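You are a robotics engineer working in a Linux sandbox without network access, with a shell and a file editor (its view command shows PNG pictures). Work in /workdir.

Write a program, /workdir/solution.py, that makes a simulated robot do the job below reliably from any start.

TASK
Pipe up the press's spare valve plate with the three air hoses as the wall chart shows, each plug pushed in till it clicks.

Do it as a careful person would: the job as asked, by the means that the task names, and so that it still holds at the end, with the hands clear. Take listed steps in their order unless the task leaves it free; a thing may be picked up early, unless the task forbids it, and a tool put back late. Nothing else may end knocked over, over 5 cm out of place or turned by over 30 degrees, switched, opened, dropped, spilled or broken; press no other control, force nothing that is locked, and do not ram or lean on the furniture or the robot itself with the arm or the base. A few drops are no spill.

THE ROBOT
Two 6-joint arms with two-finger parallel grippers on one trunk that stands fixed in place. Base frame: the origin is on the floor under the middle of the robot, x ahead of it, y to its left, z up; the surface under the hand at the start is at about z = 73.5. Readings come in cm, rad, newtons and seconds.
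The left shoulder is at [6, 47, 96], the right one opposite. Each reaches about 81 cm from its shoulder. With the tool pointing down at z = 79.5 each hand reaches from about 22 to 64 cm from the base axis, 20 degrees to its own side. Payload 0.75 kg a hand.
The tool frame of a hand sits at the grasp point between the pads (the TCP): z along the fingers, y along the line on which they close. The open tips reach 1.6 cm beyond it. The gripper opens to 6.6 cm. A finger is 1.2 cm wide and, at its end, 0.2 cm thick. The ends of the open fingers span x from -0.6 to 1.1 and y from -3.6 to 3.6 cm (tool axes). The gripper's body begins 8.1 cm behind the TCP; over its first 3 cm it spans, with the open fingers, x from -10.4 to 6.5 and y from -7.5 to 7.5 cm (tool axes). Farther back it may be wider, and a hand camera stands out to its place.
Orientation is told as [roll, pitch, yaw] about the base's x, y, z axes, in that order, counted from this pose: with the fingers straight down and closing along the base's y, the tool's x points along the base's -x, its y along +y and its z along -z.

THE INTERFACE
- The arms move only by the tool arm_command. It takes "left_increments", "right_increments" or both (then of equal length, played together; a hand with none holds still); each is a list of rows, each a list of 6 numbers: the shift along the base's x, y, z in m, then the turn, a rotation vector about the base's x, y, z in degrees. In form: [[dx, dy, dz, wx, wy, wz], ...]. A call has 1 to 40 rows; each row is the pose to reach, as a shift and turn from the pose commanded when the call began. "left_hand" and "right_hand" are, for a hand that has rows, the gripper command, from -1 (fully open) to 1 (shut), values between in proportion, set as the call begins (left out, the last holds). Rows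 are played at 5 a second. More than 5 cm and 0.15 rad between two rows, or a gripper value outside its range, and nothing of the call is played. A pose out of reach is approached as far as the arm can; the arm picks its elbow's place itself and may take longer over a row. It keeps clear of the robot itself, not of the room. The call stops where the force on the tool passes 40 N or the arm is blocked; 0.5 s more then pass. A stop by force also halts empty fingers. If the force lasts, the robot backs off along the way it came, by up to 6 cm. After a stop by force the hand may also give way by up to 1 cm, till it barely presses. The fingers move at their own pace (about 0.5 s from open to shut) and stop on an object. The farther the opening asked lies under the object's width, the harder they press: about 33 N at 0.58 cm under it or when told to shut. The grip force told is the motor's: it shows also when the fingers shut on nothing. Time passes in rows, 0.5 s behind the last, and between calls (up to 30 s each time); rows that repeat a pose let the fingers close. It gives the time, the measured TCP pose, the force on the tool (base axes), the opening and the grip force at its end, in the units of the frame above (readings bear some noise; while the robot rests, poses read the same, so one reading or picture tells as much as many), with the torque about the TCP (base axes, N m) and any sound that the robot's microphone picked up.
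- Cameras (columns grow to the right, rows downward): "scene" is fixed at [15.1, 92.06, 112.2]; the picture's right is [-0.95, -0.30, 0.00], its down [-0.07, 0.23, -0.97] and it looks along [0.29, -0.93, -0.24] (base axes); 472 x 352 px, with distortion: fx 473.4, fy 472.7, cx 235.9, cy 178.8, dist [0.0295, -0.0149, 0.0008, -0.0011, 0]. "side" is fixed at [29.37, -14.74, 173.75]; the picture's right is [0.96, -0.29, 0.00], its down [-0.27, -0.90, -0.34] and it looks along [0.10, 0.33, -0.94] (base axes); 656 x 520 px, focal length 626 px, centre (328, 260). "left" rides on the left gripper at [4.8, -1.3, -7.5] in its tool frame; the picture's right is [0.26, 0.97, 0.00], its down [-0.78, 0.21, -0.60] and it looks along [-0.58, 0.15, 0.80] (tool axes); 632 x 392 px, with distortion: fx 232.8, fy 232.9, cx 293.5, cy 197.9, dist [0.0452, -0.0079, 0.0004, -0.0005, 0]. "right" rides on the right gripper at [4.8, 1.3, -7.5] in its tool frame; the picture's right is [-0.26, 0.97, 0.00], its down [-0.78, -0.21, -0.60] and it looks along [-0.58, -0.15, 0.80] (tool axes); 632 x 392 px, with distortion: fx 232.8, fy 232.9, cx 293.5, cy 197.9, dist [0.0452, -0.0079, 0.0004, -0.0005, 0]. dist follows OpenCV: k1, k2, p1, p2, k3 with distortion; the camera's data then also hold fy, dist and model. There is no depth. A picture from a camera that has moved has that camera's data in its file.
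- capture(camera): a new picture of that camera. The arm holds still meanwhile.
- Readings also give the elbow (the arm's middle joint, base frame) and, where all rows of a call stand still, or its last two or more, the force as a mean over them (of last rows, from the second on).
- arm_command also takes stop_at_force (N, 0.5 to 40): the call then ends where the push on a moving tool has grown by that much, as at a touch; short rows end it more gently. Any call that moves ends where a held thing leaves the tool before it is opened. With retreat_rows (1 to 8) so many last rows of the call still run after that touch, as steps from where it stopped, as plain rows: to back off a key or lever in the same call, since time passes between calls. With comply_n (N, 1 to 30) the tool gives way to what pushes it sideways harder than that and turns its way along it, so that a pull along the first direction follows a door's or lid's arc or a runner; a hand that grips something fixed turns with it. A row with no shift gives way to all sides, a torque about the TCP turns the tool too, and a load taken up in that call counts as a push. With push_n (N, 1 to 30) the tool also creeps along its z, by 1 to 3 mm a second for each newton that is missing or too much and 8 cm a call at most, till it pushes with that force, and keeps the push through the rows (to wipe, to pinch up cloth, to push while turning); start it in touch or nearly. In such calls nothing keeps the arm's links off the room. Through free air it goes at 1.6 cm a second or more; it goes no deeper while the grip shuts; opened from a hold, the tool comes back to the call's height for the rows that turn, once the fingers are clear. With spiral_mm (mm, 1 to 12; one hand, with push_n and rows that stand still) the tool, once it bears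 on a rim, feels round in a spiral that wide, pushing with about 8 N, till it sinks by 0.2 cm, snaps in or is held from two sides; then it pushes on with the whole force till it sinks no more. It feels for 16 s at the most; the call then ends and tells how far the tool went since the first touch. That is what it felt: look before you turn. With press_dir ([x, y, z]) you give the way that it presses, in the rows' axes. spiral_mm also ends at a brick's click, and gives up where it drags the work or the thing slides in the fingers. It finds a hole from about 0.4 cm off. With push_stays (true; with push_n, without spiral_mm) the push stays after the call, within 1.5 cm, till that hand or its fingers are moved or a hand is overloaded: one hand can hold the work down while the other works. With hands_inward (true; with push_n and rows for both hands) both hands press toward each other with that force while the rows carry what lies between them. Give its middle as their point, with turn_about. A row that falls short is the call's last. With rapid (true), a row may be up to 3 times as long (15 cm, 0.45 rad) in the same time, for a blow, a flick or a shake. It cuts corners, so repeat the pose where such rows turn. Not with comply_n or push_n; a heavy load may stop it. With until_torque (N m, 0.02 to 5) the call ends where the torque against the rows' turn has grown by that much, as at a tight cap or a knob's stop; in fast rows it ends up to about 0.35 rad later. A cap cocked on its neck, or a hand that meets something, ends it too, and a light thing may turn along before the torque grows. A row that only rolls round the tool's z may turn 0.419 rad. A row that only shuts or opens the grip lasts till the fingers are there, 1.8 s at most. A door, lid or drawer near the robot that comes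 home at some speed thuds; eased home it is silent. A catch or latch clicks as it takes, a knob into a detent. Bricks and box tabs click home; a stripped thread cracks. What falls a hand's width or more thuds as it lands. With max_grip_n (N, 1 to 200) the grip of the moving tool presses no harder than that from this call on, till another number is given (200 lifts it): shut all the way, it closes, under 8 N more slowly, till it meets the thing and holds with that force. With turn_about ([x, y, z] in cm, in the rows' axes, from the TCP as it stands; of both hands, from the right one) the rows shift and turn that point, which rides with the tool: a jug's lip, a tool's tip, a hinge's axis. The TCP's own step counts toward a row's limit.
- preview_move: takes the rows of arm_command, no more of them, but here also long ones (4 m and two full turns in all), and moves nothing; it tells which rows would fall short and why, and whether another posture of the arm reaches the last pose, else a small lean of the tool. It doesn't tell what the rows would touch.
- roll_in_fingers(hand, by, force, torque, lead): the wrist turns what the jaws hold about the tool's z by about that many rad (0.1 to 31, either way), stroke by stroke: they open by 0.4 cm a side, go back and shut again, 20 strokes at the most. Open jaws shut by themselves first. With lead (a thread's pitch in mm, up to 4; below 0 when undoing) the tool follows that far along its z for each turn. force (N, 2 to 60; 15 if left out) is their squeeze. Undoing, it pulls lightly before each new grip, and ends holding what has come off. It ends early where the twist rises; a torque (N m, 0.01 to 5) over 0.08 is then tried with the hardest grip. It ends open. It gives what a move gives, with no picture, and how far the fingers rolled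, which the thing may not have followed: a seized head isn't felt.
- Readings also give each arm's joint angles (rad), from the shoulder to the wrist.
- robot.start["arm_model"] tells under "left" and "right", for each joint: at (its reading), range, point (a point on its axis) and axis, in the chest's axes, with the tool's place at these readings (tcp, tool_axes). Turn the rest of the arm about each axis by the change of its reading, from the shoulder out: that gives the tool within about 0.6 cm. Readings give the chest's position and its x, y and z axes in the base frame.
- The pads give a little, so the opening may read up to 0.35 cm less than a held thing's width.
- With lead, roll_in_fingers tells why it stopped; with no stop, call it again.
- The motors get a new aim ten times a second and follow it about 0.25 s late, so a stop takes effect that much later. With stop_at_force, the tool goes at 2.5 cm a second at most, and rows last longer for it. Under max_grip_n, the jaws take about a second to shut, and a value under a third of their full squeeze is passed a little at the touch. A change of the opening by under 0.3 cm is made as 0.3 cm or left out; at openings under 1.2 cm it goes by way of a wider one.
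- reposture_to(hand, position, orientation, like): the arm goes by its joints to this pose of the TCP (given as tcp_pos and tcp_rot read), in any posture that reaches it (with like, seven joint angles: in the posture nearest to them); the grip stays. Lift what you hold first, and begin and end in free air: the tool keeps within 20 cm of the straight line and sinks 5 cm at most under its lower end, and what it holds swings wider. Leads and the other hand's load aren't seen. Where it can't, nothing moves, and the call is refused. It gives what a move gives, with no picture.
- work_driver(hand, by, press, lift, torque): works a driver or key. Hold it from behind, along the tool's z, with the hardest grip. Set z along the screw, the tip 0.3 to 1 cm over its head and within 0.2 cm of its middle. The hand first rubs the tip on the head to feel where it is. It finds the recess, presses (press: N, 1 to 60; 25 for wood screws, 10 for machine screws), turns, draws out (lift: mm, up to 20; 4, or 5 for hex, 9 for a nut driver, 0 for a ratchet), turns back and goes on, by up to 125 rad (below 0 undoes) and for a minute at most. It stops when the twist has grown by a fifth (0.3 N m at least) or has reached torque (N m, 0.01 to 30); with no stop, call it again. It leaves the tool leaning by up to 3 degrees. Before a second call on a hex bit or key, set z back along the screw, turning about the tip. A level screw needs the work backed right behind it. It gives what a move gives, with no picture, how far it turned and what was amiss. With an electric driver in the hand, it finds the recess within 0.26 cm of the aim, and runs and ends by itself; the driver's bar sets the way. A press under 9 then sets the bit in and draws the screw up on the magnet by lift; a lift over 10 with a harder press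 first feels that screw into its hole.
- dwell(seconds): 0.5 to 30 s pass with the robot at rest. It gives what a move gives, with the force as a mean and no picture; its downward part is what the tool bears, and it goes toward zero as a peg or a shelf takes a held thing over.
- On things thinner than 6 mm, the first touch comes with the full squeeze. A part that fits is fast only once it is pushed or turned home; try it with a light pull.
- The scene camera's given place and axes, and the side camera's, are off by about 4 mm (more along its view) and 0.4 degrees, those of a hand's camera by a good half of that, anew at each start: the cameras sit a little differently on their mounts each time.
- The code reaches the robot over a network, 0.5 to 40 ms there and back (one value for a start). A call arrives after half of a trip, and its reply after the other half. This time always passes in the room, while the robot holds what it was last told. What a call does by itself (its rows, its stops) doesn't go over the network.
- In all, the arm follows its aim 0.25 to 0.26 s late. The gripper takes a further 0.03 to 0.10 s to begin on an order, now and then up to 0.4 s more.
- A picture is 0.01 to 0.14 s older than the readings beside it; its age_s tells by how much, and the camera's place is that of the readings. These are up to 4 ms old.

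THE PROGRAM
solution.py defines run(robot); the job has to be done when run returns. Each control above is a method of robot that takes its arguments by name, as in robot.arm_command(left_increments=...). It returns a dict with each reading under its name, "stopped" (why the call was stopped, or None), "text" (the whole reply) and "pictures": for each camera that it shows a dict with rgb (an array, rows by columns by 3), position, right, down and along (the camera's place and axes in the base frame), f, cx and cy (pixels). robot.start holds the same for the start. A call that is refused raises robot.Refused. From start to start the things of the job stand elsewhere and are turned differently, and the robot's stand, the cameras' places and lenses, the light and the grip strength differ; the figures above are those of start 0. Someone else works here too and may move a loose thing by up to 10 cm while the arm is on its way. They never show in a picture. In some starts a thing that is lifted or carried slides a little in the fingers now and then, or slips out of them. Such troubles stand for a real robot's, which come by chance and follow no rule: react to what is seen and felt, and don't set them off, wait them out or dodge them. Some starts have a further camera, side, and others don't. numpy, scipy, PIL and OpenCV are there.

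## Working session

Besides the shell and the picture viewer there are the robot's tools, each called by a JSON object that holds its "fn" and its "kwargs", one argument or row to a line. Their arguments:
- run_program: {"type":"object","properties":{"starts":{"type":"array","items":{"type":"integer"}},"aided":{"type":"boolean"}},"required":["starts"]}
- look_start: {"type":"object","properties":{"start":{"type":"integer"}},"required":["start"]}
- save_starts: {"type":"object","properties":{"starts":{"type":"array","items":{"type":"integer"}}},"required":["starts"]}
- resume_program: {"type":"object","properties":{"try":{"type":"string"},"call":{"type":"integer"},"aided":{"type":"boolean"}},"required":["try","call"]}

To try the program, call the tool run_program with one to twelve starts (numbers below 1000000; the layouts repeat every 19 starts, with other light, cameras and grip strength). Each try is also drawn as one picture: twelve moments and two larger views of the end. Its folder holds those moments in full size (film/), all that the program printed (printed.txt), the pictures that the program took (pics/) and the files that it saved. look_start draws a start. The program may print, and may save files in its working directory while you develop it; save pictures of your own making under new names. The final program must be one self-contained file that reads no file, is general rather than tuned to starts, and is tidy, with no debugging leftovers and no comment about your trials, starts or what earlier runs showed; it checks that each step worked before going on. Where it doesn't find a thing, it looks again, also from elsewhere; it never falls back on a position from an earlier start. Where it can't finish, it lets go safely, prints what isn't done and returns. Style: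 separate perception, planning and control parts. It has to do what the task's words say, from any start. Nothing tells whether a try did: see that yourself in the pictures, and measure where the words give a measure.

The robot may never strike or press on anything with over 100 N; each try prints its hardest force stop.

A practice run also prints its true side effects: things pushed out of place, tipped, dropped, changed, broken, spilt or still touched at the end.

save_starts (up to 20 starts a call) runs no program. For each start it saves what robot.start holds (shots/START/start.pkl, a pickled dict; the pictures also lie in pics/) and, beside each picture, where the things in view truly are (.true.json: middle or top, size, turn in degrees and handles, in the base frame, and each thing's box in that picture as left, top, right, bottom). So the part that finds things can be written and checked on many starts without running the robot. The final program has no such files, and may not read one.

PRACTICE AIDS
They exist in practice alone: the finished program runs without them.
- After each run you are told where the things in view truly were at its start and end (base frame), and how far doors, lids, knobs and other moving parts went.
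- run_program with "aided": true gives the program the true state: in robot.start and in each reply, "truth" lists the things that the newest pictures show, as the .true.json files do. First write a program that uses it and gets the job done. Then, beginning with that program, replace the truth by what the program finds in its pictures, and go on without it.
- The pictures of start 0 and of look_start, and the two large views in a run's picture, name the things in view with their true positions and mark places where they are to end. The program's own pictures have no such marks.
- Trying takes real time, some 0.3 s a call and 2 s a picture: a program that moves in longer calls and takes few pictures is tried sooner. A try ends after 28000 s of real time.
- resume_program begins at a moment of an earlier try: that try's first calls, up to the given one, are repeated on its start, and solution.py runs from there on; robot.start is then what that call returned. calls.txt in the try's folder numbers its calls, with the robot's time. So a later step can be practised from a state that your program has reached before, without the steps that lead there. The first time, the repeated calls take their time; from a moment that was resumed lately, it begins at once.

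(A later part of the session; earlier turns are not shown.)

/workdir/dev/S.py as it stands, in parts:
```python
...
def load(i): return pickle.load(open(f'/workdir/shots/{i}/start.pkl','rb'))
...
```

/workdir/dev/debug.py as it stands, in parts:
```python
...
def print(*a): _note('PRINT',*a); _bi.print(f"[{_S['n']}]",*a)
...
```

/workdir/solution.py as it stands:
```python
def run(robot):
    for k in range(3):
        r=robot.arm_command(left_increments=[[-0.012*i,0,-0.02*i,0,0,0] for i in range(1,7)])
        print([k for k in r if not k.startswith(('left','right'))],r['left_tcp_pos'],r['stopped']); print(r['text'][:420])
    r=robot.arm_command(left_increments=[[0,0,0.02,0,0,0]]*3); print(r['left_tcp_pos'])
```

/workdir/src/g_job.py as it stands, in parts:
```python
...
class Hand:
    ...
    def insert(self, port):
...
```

```bash
cd /workdir && cat src/b_image.py src/c_plate.py
```

```text
# ======================================================================================
# Perception: pictures and edge fitting
# ======================================================================================

LIGHT, BRASS, RED, BLUE = range(4)
CHANNEL = {"red": RED, "blue": BLUE, "yellow": BRASS}


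def ramp(values, low, high):
    return np.clip((values - low) / (high - low), 0.0, 1.0)


def white_balanced(rgb):
    """Evens out the brightness and takes out the colour cast, going by the greyish pixels."""
    pixels = cv2.blur(rgb, (5, 5))[::4, ::4].reshape(-1, 3)
    gain = exposure = np.full(3, np.clip(170 / (np.percentile(pixels.mean(1), 90) + 1), 0.8, 3.0))
    for saturation in (0.35, 0.2):
        top, bottom = (pixels * gain).max(1), (pixels * gain).min(1)
        grey = pixels[(top > 70) & (pixels.max(1) < 245) & (top - bottom < saturation * top)]
        if len(grey) > 200:
            gain = exposure * np.median(grey.mean(1, keepdims=True) / grey, axis=0)
    return (rgb * gain).astype(np.float32)


class Picture:
    """An image with its lens. `camera` is the best known pose of the camera; `hidden` marks the fingers."""

    def __init__(self, data):
        raw = np.asarray(data["rgb"], np.float32)[:, :, :3]
        self.rgb = white_balanced(raw)
        self.height, self.width = self.rgb.shape[:2]
        self.focal = np.array([data["f"], data.get("fy") or data["f"]], float)
        self.centre = np.array([data["cx"], data["cy"]], float)
        self.dist = np.zeros(5) if data.get("dist") is None else np.array(data["dist"], float)
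        u, _, vt = np.linalg.svd(np.array([data["right"], data["down"], data["along"]], float).T)
        self.reported = self.camera = Pose(u @ vt, data["position"])
        self.hidden = np.zeros((self.height, self.width), bool)
        red, green, blue = cv2.split(cv2.GaussianBlur(self.rgb, (0, 0), 0.6))
        self.channels = np.stack([0.3 * red + 0.59 * green + 0.11 * blue, 0.6 * red + 0.4 * green - blue,
                                  red - green, blue - red])
        span = np.abs(red - blue) + 1
        glare = 1 + 0.7 * ramp(raw[:, :, :2].min(2), 200, 250)  # overexposed yellow looks pale
        self.paint = {
            "red": ramp((red - green) / (red + green + 30), 0.17, 0.37) * ramp((red - green) / span, 0.5, 0.7),
            "blue": ramp((blue - red) / (blue + red + 30), 0.17, 0.37) * ramp((blue - green) / span, 0.25, 0.4),
            "yellow": ramp(glare * (np.minimum(red, green) - blue) / (green + blue + 30), 0.15, 0.4)
            * ramp((green - blue) / span, 0.3, 0.5)}

    def project(self, points):
        """Pixels of points given in the camera's axes; far off the picture if out of view."""
        points = np.asarray(points, float)
        depth = np.maximum(points[..., 2], 1e-3)
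        x, y = np.clip(points[..., 0] / depth, -2.2, 2.2), np.clip(points[..., 1] / depth, -2.2, 2.2)
        k1, k2, p1, p2, k3 = self.dist
        r2 = np.minimum(x * x + y * y, 4.0)
        radial = 1 + r2 * (k1 + r2 * (k2 + r2 * k3))
        xd = x * radial + 2 * p1 * x * y + p2 * (r2 + 2 * x * x)
        yd = y * radial + p1 * (r2 + 2 * y * y) + 2 * p2 * x * y
        return np.stack([xd, yd], -1) * self.focal + self.centre

    def pixels(self, points):
        """Pixels of points of the room."""
        return self.project(self.camera.inv()(points))

    def scale(self, points):
        """Pixels a centimetre at points of the room."""
        return self.focal[0] / np.maximum((points - self.camera.p) @ self.camera.R[:, 2], 1.0)

    def on_level(self, pixels, height):
        """Where the rays through pixels meet a level plane; far away if they miss it."""
        matrix = np.array([[self.focal[0], 0, self.centre[0]], [0, self.focal[1], self.centre[1]], [0, 0, 1]])
        flat = cv2.undistortPoints(np.asarray(pixels, float).reshape(-1, 1, 2), matrix, self.dist).reshape(-1, 2)
        rays = np.c_[flat, np.ones(len(flat))] @ self.camera.R.T
        return self.camera.p + rays * (height - self.camera.p[2]) / np.minimum(rays[:, 2:], -1e-3)

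    def lookup(self, image, pixels):
        """Nearest-pixel values of an image of this picture's size."""
        u = np.clip(np.rint(pixels[..., 0]).astype(int), 0, self.width - 1)
        v = np.clip(np.rint(pixels[..., 1]).astype(int), 0, self.height - 1)
        return image[v, u]

    def shows(self, pixels, border=3):
        u, v = pixels[..., 0], pixels[..., 1]
        inside = (u >= border) & (u < self.width - 1 - border) & (v >= border) & (v < self.height - 1 - border)
        return inside & ~self.lookup(self.hidden, pixels)


def sample(image, pixels):
    return ndimage.map_coordinates(image, [pixels[..., 1], pixels[..., 0]], order=1, mode="nearest")


def grown(mask, size):
    return cv2.dilate(mask.astype(np.uint8), np.ones((size, size))) > 0


@dataclass
class Edges:
    """Points on a model's edges: the image is `sign` brighter in `channel` against `outward`."""
    point: np.ndarray
    tangent: np.ndarray
    outward: np.ndarray
    channel: np.ndarray
    sign: np.ndarray
    sigma: np.ndarray

    @staticmethod
    def at(points, tangent, outward, channel, sign, sigma):
        count = len(points)
        vectors = [np.broadcast_to(v, (count, 3)) for v in (points, tangent, outward)]
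        return Edges(*vectors, *(np.full(count, v) for v in (channel, sign, sigma)))

    @staticmethod
    def line(start, end, count, outward, channel, sign, sigma):
        start, end = np.asarray(start, float), np.asarray(end, float)
        points = start + np.outer((np.arange(count) + 1) / (count + 1), end - start)
        return Edges.at(points, unit(end - start), outward, channel, sign, sigma)

    @staticmethod
    def join(parts):
        return Edges(*(np.concatenate(column) for column in zip(*(vars(part).values() for part in parts))))

    def __getitem__(self, keep):
        return Edges(*(column[keep] for column in vars(self).values()))

    def in_picture(self, picture, to_camera):
        """Pixels of the points, and the outward unit normals of the edges there."""
        pixels = picture.project(to_camera(self.point))
        along = unit(picture.project(to_camera(self.point + 0.02 * self.tangent)) - pixels)
        normals = np.c_[-along[:, 1], along[:, 0]]
        out = picture.project(to_camera(self.point + 0.02 * self.outward)) - pixels
        return pixels, normals * np.where(np.sum(out * normals, 1) < 0, -1.0, 1.0)[:, None]


def find_edges(picture, edges, pixels, normals, reach):
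    """Looks along each normal for the step that the model expects. Gives offsets (px) and a found flag."""
    steps = np.arange(-reach - 1.5, reach + 1.51, 0.5)
    along = np.c_[-normals[:, 1], normals[:, 0]]
    spots = pixels[:, None, None] + steps[None, :, None, None] * normals[:, None, None] \
        + np.array([-1.0, 0.0, 1.0])[None, None, :, None] * along[:, None, None]
    profile = np.zeros(spots.shape[:2])
    for index, image in enumerate(picture.channels):
        mine = edges.channel == index
        profile[mine] = sample(image, spots[mine]).mean(2)
    slope = (profile[:, :-4] - profile[:, 4:]) * edges.sign[:, None]
    steps = steps[2:-2]
    middle = slope[:, 1:-1]
    peaks = (middle >= slope[:, :-2]) & (middle >= slope[:, 2:]) & (middle > 5.0)
    merit = peaks * np.sqrt(np.maximum(middle, 0)) * np.exp(-0.7 * (steps[1:-1] / reach) ** 2)
    best, rows = merit.argmax(1) + 1, np.arange(len(pixels))
    before, top, after = (slope[rows, best + k] for k in (-1, 0, 1))
    fraction = np.clip(0.5 * (before - after) / np.minimum(before - 2 * top + after, -1e-6), -1, 1)
    return steps[best] + 0.5 * fraction, merit.max(1) > 0


@dataclass
class Fit:
    """A fitted change of pose (shift, turn), and how many of the edge points in view agree with it."""
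    change: np.ndarray
    covariance: np.ndarray
    agreeing: int
    share: float


def fit_edges(picture, to_camera, model, prior, reaches, guess=np.zeros(6), covered=None):
    """Fits the change of pose for which model(eye), placed by to_camera(change), lies on the picture's edges.

    `prior` is the change's covariance. Blur shifts edges a little, so each channel has a bias of its own.
    """
    x = np.r_[guess, np.zeros(len(picture.channels))]
    information = np.linalg.inv(block_diag(prior, 0.3 ** 2 * np.eye(len(picture.channels))))
    for reach in reaches:
        placed = to_camera(x[:6])
        edges = model(placed.inv().p)
        pixels, normals = edges.in_picture(picture, placed)
        seen = picture.shows(pixels) & (covered is None or ~picture.lookup(covered, pixels))
        offsets, found = find_edges(picture, edges, pixels, normals, reach)
        keep = seen & found
        edges, targets, normals = edges[keep], (pixels + offsets[:, None] * normals)[keep], normals[keep]

        def misses(x):
            across = np.sum((picture.project(to_camera(x[:6])(edges.point)) - targets) * normals, 1)
            return (across + x[6 + edges.channel] * edges.sign) / edges.sigma

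        for _ in range(4):
            miss = misses(x)
            jacobian = np.stack([(misses(x + 1e-4 * e) - miss) / 1e-4 for e in np.eye(len(x))], 1)
            weighted = jacobian / (1 + (miss / max(1.5, reach / 1.5)) ** 2)[:, None]
            hessian = weighted.T @ jacobian + information
            x = x - np.linalg.solve(hessian, weighted.T @ miss + information @ x)
    agreeing = int(np.sum(np.abs(misses(x)) < 2))
    return Fit(x[:6], np.linalg.inv(hessian)[:6, :6], agreeing, agreeing / max(seen.sum(), 1))


def spread(shift, degrees):
    """A covariance of shift and turn from standard deviations."""
    return np.diag(np.square(np.r_[np.broadcast_to(shift, 3), np.radians(np.broadcast_to(degrees, 3))]))


def edge_support(picture, edges, pixels, normals, blur):
    """For each of many placings of a model (pixels: placing, point), how well it lies on edges."""
    smooth = [cv2.GaussianBlur(image, (0, 0), blur) for image in picture.channels[:BRASS + 1]]
    slopes = np.stack([np.stack(np.gradient(image)[::-1], -1) for image in smooth], 2)
    slopes /= np.linalg.norm(slopes, axis=-1, keepdims=True) + 3
    scores = []
    for batch in pixels:
        found = picture.lookup(slopes, batch)[:, np.arange(len(normals)), edges.channel]
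        fall = np.maximum(0, -np.sum(found * normals, -1) * edges.sign)
        scores.append(np.mean(picture.shows(batch) * fall ** 2, 1))
    return np.concatenate(scores)


# ======================================================================================
# Perception: the valve plate and the wall chart
# ======================================================================================
# The work frame stands on the table under the middle of the port faces, x into the ports, z up.

PORTS = {"OUT": 22.0, "P": 12.0, "A": 7.0, "B": 2.0, "CAP": -8.0, "ROD": -18.0}
PORT_FACE, PORT_HEIGHT, WALL = -0.08, 4.45, 8.6

# Corners, brightness (none where the body is no plain box) and edge radius of each body on the plate.
BODIES = [((-1.19, -26.9, 0.0), (9.19, 26.9, 0.86), 55, 0.08),
          ((0.0, 19.52, 0.86), (4.88, 24.47, 7.95), 30, 0.2),
          ((0.0, -0.69, 0.86), (3.48, 14.69, 7.95), 145, 0.2),
          ((0.0, -10.18, 0.86), (4.91, -5.82, 7.95), 145, 0.2),
          ((0.0, -20.18, 0.86), (4.91, -15.82, 7.95), 145, 0.2),
          ((0.27, 3.6, 7.95), (3.33, 10.4, 10.9), None, 0.0),
          ((0.3, -18.0, 1.2), (4.6, -8.0, 7.2), None, 0.0),
          ((0.6, 20.2, 7.95), (4.2, 23.8, 13.0), None, 0.0),
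          ((1.5, -25.0, 3.0), (4.0, -18.0, 5.5), None, 0.0)]
LOW, HIGH = (np.array([body[k] for body in BODIES]) for k in (0, 1))
BRIGHTNESS = np.array([body[2] or np.nan for body in BODIES] + [165, 95])


def port_point(port):
    return np.array([PORT_FACE, PORTS[port], PORT_HEIGHT])


def ring(count):
    """Unit vectors round the x axis, beginning at the top."""
    angles = np.arange(count) * 2 * np.pi / count
    return np.c_[np.zeros(count), np.sin(angles), np.cos(angles)]


@cache
def port_edges():
    """The brass hexagon, the bore and the label of each port."""
    parts = []
    for port in PORTS:
        centre = port_point(port)
        for a, b in zip(ring(6), np.roll(ring(6), 1, 0)):
            parts.append(Edges.line(centre + 0.922 * a, centre + 0.922 * b, 3, unit(a + b), BRASS, 1, 0.4))
        parts.append(Edges.at(centre + 0.3 * ring(8), np.cross(X, ring(8)), ring(8), LIGHT, -1, 0.4))
        label, half_width, half_height = centre + 2.2 * Z, 1.72 * Y, 0.825 * Z
        for side in (-1, 1):
            for out, along, count in ((side * half_width, half_height, 4), (side * half_height, half_width, 7)):
                parts.append(Edges.line(label + out - along, label + out + along, count, unit(out), LIGHT, 1, 0.4))
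    return Edges.join(parts)


def body_seen(eye, points):
    """The index of the body that each line of sight meets first; after the bodies come table and wall."""
    rays = unit(points - eye) + 1e-9
    a, b = (LOW - eye) / rays[:, None], (HIGH - eye) / rays[:, None]
    enter, leave = np.minimum(a, b).max(2), np.maximum(a, b).min(2)
    ranges = np.c_[np.where(enter < leave, enter, -1), -eye[2] / rays[:, 2], (WALL - eye[0]) / rays[:, 0]]
    return np.where(ranges > 0, ranges, np.inf).argmin(1)


def plate_edges(eye):
    """The plate's edges that show with some contrast from the eye."""
    parts, owners = [], []
    for index, (_, _, brightness, radius) in enumerate(BODIES):
        low, high = LOW[index], HIGH[index]
        for (along, i, j), upper in itertools.product([(0, 1, 2), (1, 2, 0), (2, 0, 1)], np.ndindex(2, 2)):
            faces_eye = [eye[k] > high[k] if up else eye[k] < low[k] for k, up in zip((i, j), upper)]
            if brightness and faces_eye[0] != faces_eye[1]:
                corner, direction = np.zeros(3), np.eye(3)[along]
                corner[[i, j]] = 2 * np.array(upper) - 1
                middle = (low + high) / 2 + corner * ((high - low) / 2 - radius)
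                outward = unit(np.cross(direction, middle - eye))
                outward *= np.sign(outward @ corner)
                middle, half = middle + radius * outward, direction * (high - low) / 2
                count = max(1, int((high - low)[along] / 0.6))
                parts.append(Edges.line(middle - half, middle + half, count, outward, LIGHT, 1, 0.7))
                owners += [index] * count
    outlines, ports = Edges.join(parts), port_edges()
    step = (0.1 + 0.004 * np.linalg.norm(outlines.point - eye, axis=1))[:, None] * outlines.outward
    inner, outer = body_seen(eye, outlines.point - step), body_seen(eye, outlines.point + step)
    contrast = np.nan_to_num(BRIGHTNESS[inner] - BRIGHTNESS[outer])
    outlines.sign = np.sign(contrast)
    too_fine = (ports.sign < 0) & (np.linalg.norm(ports.point - eye, axis=1) > 26)
    return Edges.join([outlines[(inner == owners) & (np.abs(contrast) > 24)], ports[~too_fine & (eye[0] < -1)]])


def hose_cover(picture):
    """Pixels that a red or blue hose covers."""
    return grown(np.maximum(picture.paint["red"], picture.paint["blue"]) > 0.9, 7)


def find_plate(picture, table_height):
    """Searches a picture of a fixed camera for the plate. Gives its pose in the base frame, and the fit."""
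    edges = plate_edges(picture.reported.p - [52.0, 10.0, table_height])
    edges = edges[edges.channel == LIGHT][::2]
    _, normals = edges.in_picture(picture, picture.reported.inv() @ Pose(p=[52.0, 10.0, table_height]))
    places = np.array([[x, y, table_height] for x in np.arange(38, 66, 0.6) for y in np.arange(-12, 32, 0.6)])
    turns = [turn(Z * angle) for angle in np.radians(np.arange(-12, 13, 2))]
    pixels = (picture.pixels(edges.point @ R.T + places[:, None]) for R in turns)
    which, where = divmod(edge_support(picture, edges, pixels, normals, 1.2).argmax(), len(places))
    plate = Pose(turns[which], places[where])
    fit = fit_edges(picture, lambda x: picture.reported.inv() @ plate.moved(x[:3], x[3:]), plate_edges,
                    spread([2, 2, 0.7], [0.4, 0.4, 2]), (5, 3, 2, 2), covered=hose_cover(picture))
    return plate.moved(fit.change[:3], fit.change[3:]), fit


def search_camera(picture, holder, mount, prior):
    """Of many changes of the holder's pose, drawn from the prior, the few that lay the plate best on edges."""
    camera = holder @ mount
    edges = plate_edges(camera.p)
    pixels, normals = edges.in_picture(picture, camera.inv())
    seen = picture.shows(pixels, -20)
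    if seen.sum() < 30:
        return []

    def placed(batch):
        turns = Rotation.from_rotvec(batch[:, 3:]).as_matrix() @ holder.R
        return picture.project(mount.inv()((edges.point[seen] - holder.p - batch[:, None, :3]) @ turns))

    changes = np.random.default_rng(0).multivariate_normal(np.zeros(6), 1.5 * prior, (20, 600))
    support = edge_support(picture, edges[seen], map(placed, changes), normals[seen], 2.0)
    return changes.reshape(-1, 6)[np.argsort(-support)[:6]]


def locate_camera(picture, holder, mount, covered, prior, least):
    """Fits the change of the holder's pose with which the camera on it sees the plate as pictured.

    Gives None unless most of the plate's edge points in view agree, and at least so many.
    """
    def fitted(guess):
        return fit_edges(picture, lambda x: (holder.moved(x[:3], x[3:]) @ mount).inv(), plate_edges, prior,
                         (7, 4, 2, 2), guess, covered)

    def merit(fit):
        return fit.agreeing - 0.5 * fit.change @ np.linalg.solve(prior, fit.change)

    fit = fitted(np.zeros(6))
    if fit.share < 0.9 or np.trace(prior) > 1:
        fit = max([fit, *map(fitted, search_camera(picture, holder, mount, prior))], key=merit)
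        fit = max(fit, fitted(fit.change), key=merit)
    return fit if fit.agreeing >= least and fit.share >= 0.7 else None


def read_chart(pictures):
    """The two ports of each colour, from the order of the six lines that hang from the chart's ports."""
    heights, across = np.meshgrid(np.arange(14, 36, 0.3), np.arange(26, -26, -0.15), indexing="ij")
    wall = np.stack([np.full_like(across, WALL), across, heights], -1)
    views = [(picture, picture.pixels(wall)) for picture in pictures]
    drawn = {colour: np.max([picture.shows(pixels) * sample(picture.paint[colour], pixels)
                             for picture, pixels in views], 0) > 0.4 for colour in CHANNEL}
    orders = Counter()
    for row in range(len(wall)):
        lines = [(run.start, run.stop - run.start, colour) for colour in CHANNEL for run, in
                 ndimage.find_objects(ndimage.label(ndimage.binary_dilation(drawn[colour][row], iterations=3))[0])]
        order = tuple(colour for _, width, colour in sorted(lines) if width < 22)
        if len(order) == len(lines) and all(order.count(colour) == 2 for colour in CHANNEL):
            orders[order] += 1
    for order, rows in orders.most_common(1):
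        if rows >= 4:
            return {colour: [port for port, other in zip(PORTS, order) if other == colour] for colour in order}
    return None
```

```bash
cd /workdir && cat dev/build.sh dev/sum.sh dev/debug.py dev/ed.py dev/R.py dev/S.py; ls; ls runs | tail -30
```

```text
#!/bin/bash
cd /workdir; cat src/[a-z]_*.py > solution.py
[ "$1" = final ] || cat dev/debug.py >> solution.py
python -m py_compile solution.py
#!/bin/bash
# usage: sum.sh run-number [pattern]
cd /workdir/runs; for d in $1_start*; do echo "== $d"; grep -E "${2:-survey|PICK|PRINT|home|stopped|enter False|cpu}" $d/notes.txt | sed -E 's/stopped in row.*hand\): //; s/ +/ /g; s/np.float64//g' | cut -c1-${3:-190}; done


# ---- development hooks
import pickle as _pk, time as _tm, traceback as _tb, builtins as _bi
np.set_printoptions(precision=2,suppress=True,linewidth=200)
_L=[]; _T=[]; _S={'last':None,'n':0,'pic':0,'phase':''}
def _note(*a): _T.append(f"[{_S['n']:3d}] "+' '.join(str(x) for x in a))
def print(*a): _note('PRINT',*a); _bi.print(f"[{_S['n']}]",*a)
class _Rec:
    def __init__(s,r):
        s.r=r; s.start=r.start; s.Refused=r.Refused; _S['last']=r.start
        if r.start.get('time_s',0)>0:
            _bi.print(list(r.start),list(r.start['pictures']))
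            s.start=dict(r.start); s.start.update(r.arm_command(left_increments=[[0]*6]*3,right_increments=[[0]*6]*3,left_hand=-1,right_hand=-1)); s.start['pictures']={}
            for c in('scene','side','left','right'):
                try: s.start['pictures'][c]=r.capture(camera=c)['pictures'][c]
                except r.Refused: pass
    def __getattr__(s,k):
        f=getattr(s.r,k)
        def g(**kw):
            _S['n']+=1; out=f(**kw)
            if k=='arm_command': _S['last']=out
            if out.get('stopped') or out.get('heard'): _note('   >>',out.get('stopped'),out.get('heard'))
            return out
        return g
def _truth(hand):
    T=[t for t in _S['last'].get('truth') or [] if t['name']==f'{hand.colour} hose plug']
    if not T: return None
    p=np.array(_S['last'][hand.arm.name+'_tcp_pos']); t=min(T,key=lambda t:np.linalg.norm(t['centre']-p)); c=np.array(t['centre']); c[2]=(c[2]+np.mean(t['foot_top_z']))/2
    return np.r_[c-_S['off'],wrap(t['yaw']+90),t['tilt']-90]
def _state(hand):
    a=hand.arm; o=f'tcp {a.pose.p} F {a.force} w {a.width}'
    if hand.hold is not None:
        P=a.pose@hand.hold; e=np.r_[P.p,heading_of(P.R[:,0]),np.degrees(np.arcsin(P.R[2,0]))]; o=f'plug {e} F {a.force.round(1)} w {a.width}'; t=_truth(hand)
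        if t is not None: o+=f' true {t}'
    return o
def _wrap(cls,name,after=None,before=None):
    f=getattr(cls,name)
    def g(s,*a,**k):
        if before: before(s,*a,**k)
        r=f(s,*a,**k)
        if after: after(s,r,*a,**k)
        return r
    setattr(cls,name,g)
def _job(s,r,*a):
    p=a[1].inv().p; _S['off']=np.array([round((p[0]-.7)/5)*5+.78,round((p[1]+1)/5)*5-1,73.5]); _S['job']=s; _note('plate',p)
_wrap(Job,'__init__',_job)
_lc=locate_camera
def locate_camera(*a):
    _S['fit']=_lc(*a); return _S['fit']
def _look(s,r,*a,**k):
    s.fit=_S['fit']
    _L.append(dict(kind='look',n=_S['n'],arm=s.name,cam=(r.camera.R,r.camera.p),mount=(s.mount.R,s.mount.p),width=s.width,fit=s.fit and (s.fit.change,s.fit.agreeing,s.fit.share),truth=_S['last'].get('truth'),off=_S['off'],hold=(h:=_S['job'].hands[s]).hold and (h.hold.R,h.hold.p),colour=h.colour,seated=[(p.R,p.p) for p in h.seated_plugs()]))
    if not s.fit: _note('   no plate fit')
_wrap(Arm,'look',_look)
def _cmd0(s,aims,**k): _S['pre']=(s.joints.copy(),s.lag.copy(),s.force.copy())
def _cmd(s,r,aims,**k):
    h=_S['job'].hands[s]; _L.append(dict(kind='cmd',n=_S['n'],arm=s.name,pre=_S['pre'],aim=aims[-1],joints=s.joints.copy(),force=s.force.copy(),phase=_S['phase'],heard=s.clicked,J=s.calibration.jacobian(s.joints),tcp=s.pose.p,truth=_truth(h) if h.colour else None))
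_wrap(Arm,'command',_cmd,_cmd0)
_wrap(Arm,'nudge',lambda s,r,*a:_note('    press',_state(_S['job'].hands[s]),s.clicked or ''))
_wrap(Job,'survey',lambda s,r,*a,**k:_note('survey',len(r[1]),'/'.join(sorted(s.seated)),' '.join('%s(%.1f %.1f %.1f|%d %d|%.2f)'%(p.colour[0],*p.pose.p,p.heading,np.degrees(np.arcsin(p.pose.R[2,0])),p.sureness) for p in r[0])))
_wrap(Hand,'pick',lambda s,r,*a,**k:_note('  picked',_state(s)),lambda s,m:_note('PICK',m.plug.colour,m.plug.pose.p,round(m.plug.heading),m.grasp.arm.name,'tilt',m.grasp.tilt,'skew',m.grasp.skew,'cost %.1f'%m.grasp.cost,'->',m.port,m.place and (m.place.p,round(heading_of(m.place.R[:,0])))))
_wrap(Hand,'drag',None,lambda s,m:_note('DRAG',m.plug.colour,m.plug.pose.p,m.grasp.arm.name,'tilt',m.grasp.tilt,'skew',m.grasp.skew,'cost %.1f'%m.grasp.cost,m.handle.p,round(heading_of(m.handle.R[:,0])),'->',m.place.p,round(heading_of(m.place.R[:,0]))))
_fp=find_in_port
def find_in_port(pic,col,port):
    d=_fp(pic,col,port)
    if pic.camera.p[2]<26: _note('   DEPTH',port,d and round(d-HOME_DEPTH,2),[round(t['centre'][0]-_S['off'][0]+1.18,2) for t in _S['last'].get('truth') or [] if t['name']==col+' hose plug' and abs(t['centre'][1]-_S['off'][1]-PORTS[port])<1])
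    return d
_wrap(Arm,'__init__',lambda s,r,*a:_note('mount',s.mount.p,s.mount_share))
_wrap(Hand,'sight',lambda s,r,*a:_note('   sight',r.pose.p,'%.0f %.0f'%(r.heading,np.degrees(np.arcsin(r.pose.R[2,0]))),'sure %.2f'%r.sureness,'tcp',s.arm.pose.p,'crowd %.2f'%crowding(r.picture,r.pose@Pose(p=GRIP_PLACE*X),3.4,1.5)))
_wrap(Arm,'grip',lambda s,r,o:_note('   grip',o,'tcp',s.pose.p,'F',s.force,'w',s.width))
_wrap(Hand,'check_hold',lambda s,r,*a:_note('   hold',s.hold.p,'%.1f'%np.degrees(np.arctan2(s.hold.R[2,0],-s.hold.R[0,0])),_state(s),s.arm.fit and s.arm.fit.agreeing))
def _ph(n): return lambda s,*a,**k:_S.update(phase=n)
_wrap(Hand,'insert',None,lambda s,p:_note('INSERT',p,plan_insertion(s.arm,p,s.hold)))
_wrap(Hand,'enter',lambda s,r,*a:_note('   enter',r,_state(s)),_ph('enter'))
_wrap(Hand,'push_home',lambda s,r,*a:(_note('   home',r),_S.update(phase='')),_ph('push'))
_wrap(Hand,'put_down',None,lambda s,p=None:_note('PUT'))
_run=run
def run(robot):
    t=_tm.process_time()
    try: _run(_Rec(robot))
    except Exception: print(_tb.format_exc()[-900:])
    _note('cpu',_tm.process_time()-t)
    open('notes.txt','w').write('\n'.join(_T)+'\n'); _pk.dump(_L,open('log.pkl','wb'))
def sub(p,*pairs):
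    s=open(p).read()
    for a,b in zip(pairs[::2],pairs[1::2]):
        assert s.count(a)==1,(p,a,s.count(a))
        s=s.replace(a,b)
    open(p,'w').write(s)
def between(p,a,b,new):
    s=open(p).read(); i=s.index(a); j=s.index(b,i); open(p,'w').write(s[:i]+new+s[j:])
from S import *
import os
def looks(run):
    d=f'/workdir/runs/{run}'; L=[l for l in pickle.load(open(d+'/log.pkl','rb')) if l['kind']=='look']
    F=sorted(f for f in os.listdir(d+'/pics') if f.endswith(('left.png','right.png')) and not f.startswith('000'))
    F.sort(key=lambda f:int(f.split('_')[0]))
    for l,f in zip(L,F): l['file']=d+'/pics/'+f
    return L
def pic(l):
    data=json.load(open(l['file'][:-3]+'json')); data['rgb']=cv2.imread(l['file'])[:,:,::-1]
    P=Picture(data); P.camera=Pose(*l['cam']); P.hidden=finger_mask(P,Pose(*l['mount']),l['width'])|plug_cover(P,[Pose(*p) for p in l['seated']]); return P
def tplugs(l):
    out=[]
    for t in l['truth'] or []:
        if 'plug' in t['name']:
            c=np.array(t['centre'])-l['off']
            if c[0]<-2.5: out.append((t['name'].split()[0],c,wrap(t['yaw']+90),t['tilt']-90))
    return out
import glob,pickle,json,time
for _f in sorted(glob.glob('/workdir/src/[a-z]_*.py')): exec(compile(open(_f).read(),_f,'exec'))
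np.set_printoptions(precision=2,suppress=True,linewidth=180)
def load(i): return pickle.load(open(f'/workdir/shots/{i}/start.pkl','rb'))
def truth(i):
    out={}
    for c in('side','scene','left','right'):
        for t in json.load(open(f'/workdir/shots/{i}/pics/000_{c}.true.json'))['things']:
            if 'plug' in t['name']: out[tuple(t['centre'])]=t
    return list(out.values())
def tplate(p): return np.array([round((p[0]-.7)/5)*5+.78,round((p[1]+1)/5)*5-1,73.5])
def show(P,s=1): return cv2.resize(np.clip(P.rgb[:,:,::-1],0,255).astype(np.uint8),None,fx=s,fy=s,interpolation=cv2.INTER_CUBIC)
def dots(im,uv,s=1,col=(0,255,0),r=1):
    for u in uv: cv2.circle(im,tuple(np.rint((u+.5)*s-.5).astype(int).tolist()),r,col,-1)
    return im
def grid(ims,cols):
    h=max(i.shape[0] for i in ims); w=max(i.shape[1] for i in ims); rows=-(-len(ims)//cols); W=np.zeros((rows*h,cols*w,3),np.uint8)
    for k,i in enumerate(ims): W[k//cols*h:k//cols*h+i.shape[0],k%cols*w:k%cols*w+i.shape[1]]=i
    return W
__pycache__
dev
pics
runs
shots
solution.py
src
start0
v
013_start33
013_start34
014_start19
015_start31
016_start35
016_start36
016_start37
016_start38
016_start39
016_start40
016_start41
016_start42
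016_start43
016_start44
016_start45
016_start46
017_start35
017_start39
017_start44
017_start45
017_start47
017_start48
017_start49
017_start50
017_start51
017_start52
017_start53
017_start54
018_start11
019_start11
```

```bash
cd /workdir && dev/build.sh && grep -E "survey|PICK|DRAG|PRINT|home|PUT|>>" runs/017_start49/notes.txt | cut -c1-220 | head -90; ls runs/017_start49; sed -n 1,5p runs/017_start49/calls.txt | cut -c1-400
```

```text
[  4] survey 2  r(-7.1 7.6 0.7|11 -2|0.67) r(-6.6 -8.0 0.7|-8 -2|0.66) b(-20.8 20.5 0.7|32 -5|0.82) b(-15.0 11.2 0.7|31 -4|0.76) y(-14.5 -12.4 0.7|-50 -1|0.90) y(-5.7 -5.7 0.7|-47 -3|0.56)
[  5] PICK blue [-15.02  11.2    0.74] 31 left tilt 15 skew 0 cost 0.0 -> CAP (array([-19.5 ,  10.  ,   0.75]), 30)
[ 16] PUT
[ 27] survey 2  r(-6.5 -8.0 0.7|-8 -2|0.66) r(-7.1 7.5 0.7|11 -2|0.62) b(-21.4 19.7 0.7|20 -4|0.86) b(-19.4 10.0 0.7|25 -2|0.81) y(-14.4 -12.3 0.7|-49 -3|0.84) y(-5.7 -5.6 0.7|-46 -3|0.68)
[ 28] PICK red [-7.09  7.51  0.74] 12 left tilt 15 skew 0 cost 0.3 -> OUT None
[ 81]    >> None snap
[ 86]    home True
[ 93] survey 2 OUT r(-9.2 0.9 0.7|-49 -3|0.68) b(-21.4 19.8 0.7|20 -4|0.84) b(-19.4 9.9 0.7|22 -4|0.82) y(-15.0 -10.0 0.7|-66 -4|0.87) y(-5.4 -5.7 0.7|-67 -3|0.56)
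[ 94] DRAG red [-9.24  0.95  0.74] left tilt 0 skew 0 cost 1.9 [-15.54   7.96   0.75] -50 -> [-19.37  11.17   0.75] -45
[112] survey 2 OUT r(-12.7 4.0 0.7|-51 -3|0.60) b(-22.4 18.4 0.7|8 -5|0.88) b(-21.7 9.3 0.7|14 -5|0.84) y(-15.1 -9.7 0.7|-62 -1|0.90) y(-5.7 -4.6 0.7|-63 -3|0.65)
[113] DRAG red [-12.67   4.02   0.74] left tilt 0 skew 0 cost 1.5 [-16.59   9.14   0.75] -49 -> [-20.42  12.36   0.75] -47
[131] survey 2 OUT r(-16.2 6.7 0.7|-61 -4|0.72) b(-23.5 19.8 0.7|15 -5|0.89) b(-21.7 9.4 0.7|14 -5|0.83) y(-15.7 -7.5 0.7|-54 -2|0.84) y(-6.9 -1.3 0.7|-54 -3|0.74)
[132] DRAG red [-16.22   6.7    0.73] left tilt 0 skew 0 cost 1.2 [-18.2   10.7    0.75] -61 -> [-20.7   15.03   0.75] -62
[151] survey 2 OUT r(-19.3 10.4 0.7|-71 -2|0.74) b(-25.6 21.3 0.7|26 -5|0.87) b(-22.9 12.5 0.7|37 -5|0.80) y(-17.0 -3.5 0.7|-52 -2|0.89) y(-8.3 3.6 0.8|-50 -2|0.77)
[152] DRAG red [-19.26  10.41   0.73] left tilt 0 skew 0 cost 1.5 [-20.51  14.71   0.75] -71 -> [-21.38  19.63   0.75] -77
[171] survey 2 OUT r(-20.1 13.9 0.7|-77 4|0.71) b(-25.6 21.2 0.7|25 -5|0.91) b(-23.2 13.2 0.7|36 -5|0.63) y(-18.3 0.4 0.7|-54 -2|0.87) y(-9.9 7.1 0.7|-55 -1|0.73)
[172] PICK red [-20.13  13.88   0.75] -78 left tilt 20 skew 0 cost 1.6 -> P None
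[184] PRINT the red plug sits badly in the fingers
[184] PUT
[195] survey 2 OUT r(-19.6 12.8 0.7|-71 -3|0.92) b(-25.6 20.9 0.7|19 -5|0.93) b(-23.0 12.8 0.7|27 -5|0.63) y(-18.4 0.5 0.7|-52 -2|0.85) y(-9.9 7.3 0.7|-53 -2|0.76)
[196] PICK red [-19.58  12.78   0.74] -72 left tilt 15 skew 0 cost 1.1 -> P None
[206] PRINT the fingers do not hold the red plug alone
[206] PUT
[213] survey 2 OUT r(-17.3 8.2 0.7|-65 -3|0.90) b(-25.6 21.2 0.7|14 -5|0.94) b(-23.2 11.8 0.7|18 -5|0.62) y(-18.4 0.6 0.7|-49 -2|0.86) y(-9.9 7.3 0.7|-50 -2|0.76)
[214] PICK red [-17.27   8.22   0.74] -65 left tilt 15 skew 0 cost 0.7 -> P None
[266]    >> None snap
[271]    home True
[278] survey 2 OUT/P b(-25.6 21.2 0.7|14 -5|0.86) b(-23.2 11.8 0.7|18 -5|0.71) y(-18.6 0.8 0.7|-50 -3|0.90) y(-9.5 6.8 0.8|-55 -3|0.77)
[279] PICK yellow [-9.5   6.79  0.75] -55 left tilt 15 skew 0 cost 0.4 -> B None
[333]    >> None snap
[337]    home True
[344] survey 2 B/OUT/P b(-23.2 11.8 0.7|18 -5|0.89) b(-25.6 21.2 0.7|14 -5|0.86) y(-21.1 -5.5 0.7|-85 0|0.94)
[345] PICK yellow [-21.1   -5.49   0.75] -85 left tilt 15 skew 0 cost 0.0 -> ROD (array([-15.  ,  -8.  ,   0.75]), 0)
[356] PUT
[364]    >> None thud
[367] survey 2 B/OUT/P b(-25.6 21.2 0.7|14 -5|0.92) b(-23.1 12.0 0.7|21 -3|0.87) y(-18.4 -4.7 0.7|-57 3|0.93)
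[368] PICK yellow [-18.4   -4.72   0.75] -58 left tilt 15 skew 0 cost 0.4 -> ROD (array([-15.  ,  -6.  ,   0.75]), 0)
[379] PUT
[390] survey 2 B/OUT/P b(-25.6 21.2 0.7|14 -5|0.91) b(-23.1 12.0 0.7|21 -4|0.88) y(-16.0 -6.3 0.7|-44 -3|0.96)
[391] PICK yellow [-15.99  -6.32   0.74] -45 left tilt 15 skew 0 cost 0.0 -> ROD (array([-15.  ,  -6.  ,   0.75]), 0)
[402] PUT
[413] survey 2 B/OUT/P b(-25.7 21.2 0.7|14 -5|0.90) b(-23.1 12.0 0.7|22 -3|0.88) y(-15.7 -6.3 0.7|-42 -3|0.93)
[414] PICK yellow [-15.71  -6.32   0.74] -43 right tilt 15 skew 12 cost 4.0 -> ROD None
[492]    >> None snap
[496]    home True
[503] survey 2 B/OUT/P/ROD b(-25.6 21.2 0.7|14 -5|0.89) b(-23.2 11.8 0.7|19 -5|0.89)
[504] PICK blue [-23.17  11.82   0.74] 19 left tilt 30 skew 0 cost 1.5 -> CAP None
[514] PRINT the fingers do not hold the blue plug alone
[514] PUT
[521] survey 2 B/OUT/P/ROD b(-25.6 21.1 0.7|13 -5|0.94) b(-23.2 11.8 0.7|18 -5|0.88)
[522] PICK blue [-23.17  11.81   0.74] 19 left tilt 30 skew 0 cost 1.5 -> CAP None
[532] PRINT the fingers do not hold the blue plug alone
[532] PUT
[539] survey 2 B/OUT/P/ROD b(-25.6 21.2 0.7|14 -5|0.93) b(-23.2 11.8 0.7|18 -5|0.88)
[540] DRAG blue [-23.16  11.82   0.74] left tilt 0 skew 0 cost 3.3 [-27.35  10.28   0.75] 28 -> [-21.85   0.76   0.75] 97
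[566] survey 6 B/OUT/P/ROD b(-20.0 3.0 0.7|35 -3|0.82)
[567] PICK blue [-20.05   2.97   0.74] 35 left tilt 20 skew 0 cost 0.0 -> A None
[617]    >> None snap
[622]    home True
[637] survey 6 A/B/OUT/P/ROD 
[637] PRINT no loose plug shows that can be reached
[649] survey 6 A/B/OUT/P/ROD 
[649] PRINT no loose plug shows that can be reached
[661] survey 6 A/B/OUT/P/ROD 
[661] PRINT no loose plug shows that can be reached
[673] survey 6 A/B/OUT/P/ROD 
[673] PRINT no loose plug shows that can be reached
[685] survey 6 A/B/OUT/P/ROD 
[685] PRINT no loose plug shows that can be reached
[697] survey 6 A/B/OUT/P/ROD 
[697] PRINT no loose plug shows that can be reached
[709] survey 6 A/B/OUT/P/ROD 
[709] PRINT no loose plug shows that can be reached
[721] survey 6 A/B/OUT/P/ROD 
[721] PRINT no loose plug shows that can be reached
[733] survey 6 A/B/OUT/P/ROD 
[733] PRINT no loose plug shows that can be reached
[745] survey 6 A/B/OUT/P/ROD 
[745] PRINT no loose plug shows that can be reached
[757] survey 6 A/B/OUT/P/ROD 
[757] PRINT no loose plug shows that can be reached
[769] survey 6 A/B/OUT/P/ROD 
[769] PRINT no loose plug shows that can be reached
[781] survey 6 A/B/OUT/P/ROD 
[781] PRINT no loose plug shows that can be reached
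[793] survey 6 A/B/OUT/P/ROD 
[793] PRINT no loose plug shows that can be reached
[805] survey 6 A/B/OUT/P/ROD 
[805] PRINT no loose plug shows that can be reached
[817] survey 6 A/B/OUT/P/ROD 
calls.txt
film
film.png
log.pkl
notes.txt
pics
printed.txt
solution.py
1 6.3 s arm_command
2 8.2 s arm_command
3 8.3 s capture
4 9.4 s capture
5 14.6 s arm_command
```

```bash
cd /workdir && grep -h -o "out of reach.*" runs/017_start*/calls.txt runs/018_start11/* runs/019_start11/*.txt 2>/dev/null | cut -c1-300 | sort | uniq -c | sort -rn | head -20; cat dev/u12.py dev/w11.py
```

```text
      1 out of reach, or nearly so unless with slack."""
      1 out of reach, approached as far as the arm can: row 3 (row 3: the arm would meet the robot's body; short by 2.4 cm and 0.0 r
      1 out of reach")
from S import *
import sys
class Rb: pass
for i in range(19):
    s=load(i); r=Rb(); r.start=s; t=time.time()
    if i%2: s['pictures'].pop('side')
    W,fixed=find_work_frame(r); arms=[Arm(r,n,W) for n in('left','right')]; off=tplate(W.inv().p)
    ch=read_chart(fixed); good={'red':['OUT','P'],'blue':['A','CAP'],'yellow':['B','ROD']}
    plugs=[Sighting(t['name'].split()[0],plug_pose(np.array(t['centre'])-off,level(t['yaw']+90)),1.,fixed[-1]) for t in truth(i)]
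    out=f'{i} {len(fixed)} chart {ch==good if ch else None} n {len(plugs)}: '; seated=[]
    for k in range(10):
        if not plugs: break
        m=next(filter(None,Planner(arms,good,seated,plugs,fixed).moves()),None)
        if m is None: out+='NONE'; break
        out+=f"{m.plug.colour[0]}({m.plug.pose.p[0]:.0f},{m.plug.pose.p[1]:.0f}){m.grasp.arm.name[0].upper()}>"+(f"({m.place.p[0]:.0f},{m.place.p[1]:.0f}) " if m.place else f"{m.port} ")
        if m.place: m.plug.pose=m.place; m.plug.shifts+=1
        else:
            seated.append(m.port); plugs=[p for p in plugs if p is not m.plug]
            for p in plugs:
                if p.colour==m.plug.colour: sd=-1 if m.port==good[p.colour][0] else 1; p.pose=plug_pose([-9,PORTS[m.port]+13*sd,.75],level(20*sd))
    print(out,'%.0fs'%(time.time()-t))
from R import *
import sys
L=looks(sys.argv[1]); ims=[]
for n in sys.argv[2:]:
    l=min(L,key=lambda l:abs(l['n']-int(n))); im=show(pic(l)); cv2.putText(im,f"{l['n']} {l['arm']}",(5,20),0,.7,(0,255,255),2); ims.append(im)
cv2.imwrite('/workdir/v/a.png',grid(ims,2))
```

```bash
cd /workdir && cat runs/019_start11/printed.txt | cut -c1-700 | head -30; grep -rh "out of reach, appr" runs/01[89]*/ --include=*.txt | cut -c1-700
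```

```text
['stopped', 'text', 'time_s', 'chest position', 'chest axes', 'truth', 'pictures'] [22.61, 19.66, 100.56] None
time_s: 1.8
left_tcp_pos: [22.61, 19.66, 100.56]
left_tcp_rot: [0.022, 0.01, 0.002]
left_force: [5.2, -8.7, 2.7]
left_ft_torque: [0.2, 0.02, 0.01]
left_width: 6.6
left_grip_force: 0.2
left_joint angles: [1.028, -0.096, 0.0, 1.866, -0.003, 1.398, 1.028]
left_elbow: [7.59, 44.41, 126.41]
right_tcp_pos: [27.83, -8.14, 105.34]
right_tcp_rot: [-0.012, 0.005, 0.0]
right_force: [-2.0, -4.1, -2.3]
right_ft_torque: [0.24, -0.
['stopped', 'text', 'time_s', 'chest position', 'chest axes', 'truth', 'pictures'] [15.26, 19.68, 89.68] None
time_s: 3.5
left_tcp_pos: [15.26, 19.68, 89.68]
left_tcp_rot: [-0.007, -0.007, 0.0]
left_force: [1.0, -0.3, 4.8]
left_ft_torque: [0.23, -0.01, -0.03]
left_width: 6.6
left_grip_force: 0.0
left_joint angles: [1.246, -0.073, 0.0, 2.234, -0.005, 0.972, 1.25]
left_elbow: [7.21, 43.49, 126.4]
right_tcp_pos: [27.84, -8.14, 105.36]
right_tcp_rot: [-0.012, 0.005, 0.0]
right_force: [-1.1, -4.0, -1.9]
right_ft_torque: [0.16, -0
['stopped', 'text', 'time_s', 'chest position', 'chest axes', 'truth', 'pictures'] [12.75, 19.67, 85.59] None
time_s: 4.6
left hand out of reach, approached as far as the arm can: row 3 (row 3: the arm would meet the robot's body; short by 2.4 cm and 0.0 r
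```

```bash
cd /workdir && PYTHONPATH=dev python dev/w11.py 017_start49 3 4 92 93 
```

```text
Traceback (most recent call last):
  File "/workdir/dev/w11.py", line 1, in <module>
    from R import *
  File "/workdir/dev/R.py", line 1, in <module>
    from S import *
  File "/workdir/dev/S.py", line 2, in <module>
    for _f in sorted(glob.glob('/workdir/src/[a-z]_*.py')): exec(compile(open(_f).read(),_f,'exec'))
                                                            ~~~~^^^^^^^^^^^^^^^^^^^^^^^^^^^^^^^^^^^^
  File "/workdir/src/a_geom.py", line 6, in <module>
    import cv2
ModuleNotFoundError: No module named 'cv2'
```

View /workdir/v/a.png

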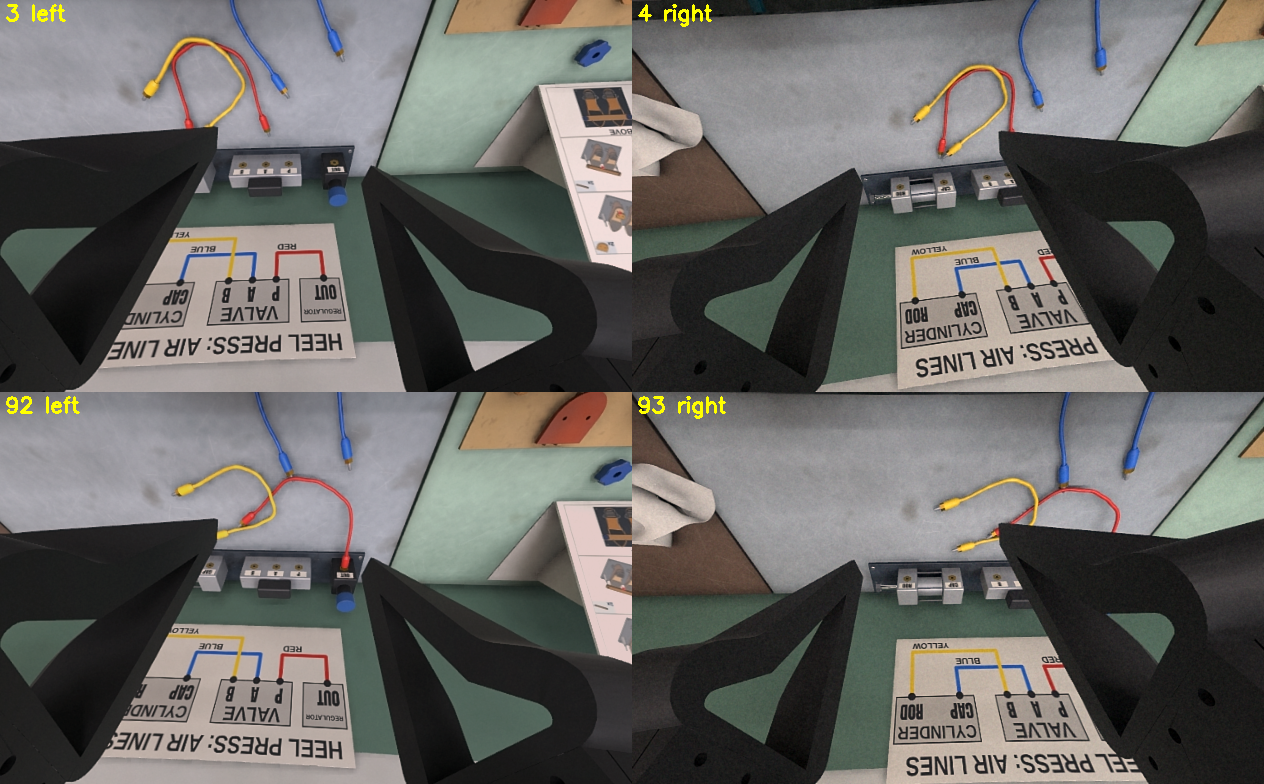

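```bash
cd /workdir && cp -r src dev/src_017 && python - <<'E'
import sys; sys.path.insert(0,'dev')
from S import *
for i in range(0,19,2):
    s=load(i); print(i,s['chest position'],s['arm_model']['left']['point'][1])
E
```

```text
0 [0.01, -0.0, 96.01] [6.0, 47.0, 0.0]
2 [0.0, -0.02, 96.0] [6.0, 47.0, 0.0]
4 [0.01, -0.02, 96.01] [6.0, 47.0, 0.0]
6 [-0.01, 0.0, 96.0] [6.0, 47.0, 0.0]
8 [-0.0, 0.0, 96.01] [6.0, 47.0, 0.0]
10 [-0.0, -0.01, 95.99] [6.0, 47.0, 0.0]
12 [-0.01, 0.01, 96.01] [6.0, 47.0, 0.0]
14 [-0.01, -0.0, 96.01] [6.0, 47.0, 0.0]
16 [-0.01, -0.0, 96.0] [6.0, 47.0, 0.0]
18 [-0.01, -0.01, 95.99] [6.0, 47.0, 0.0]
```

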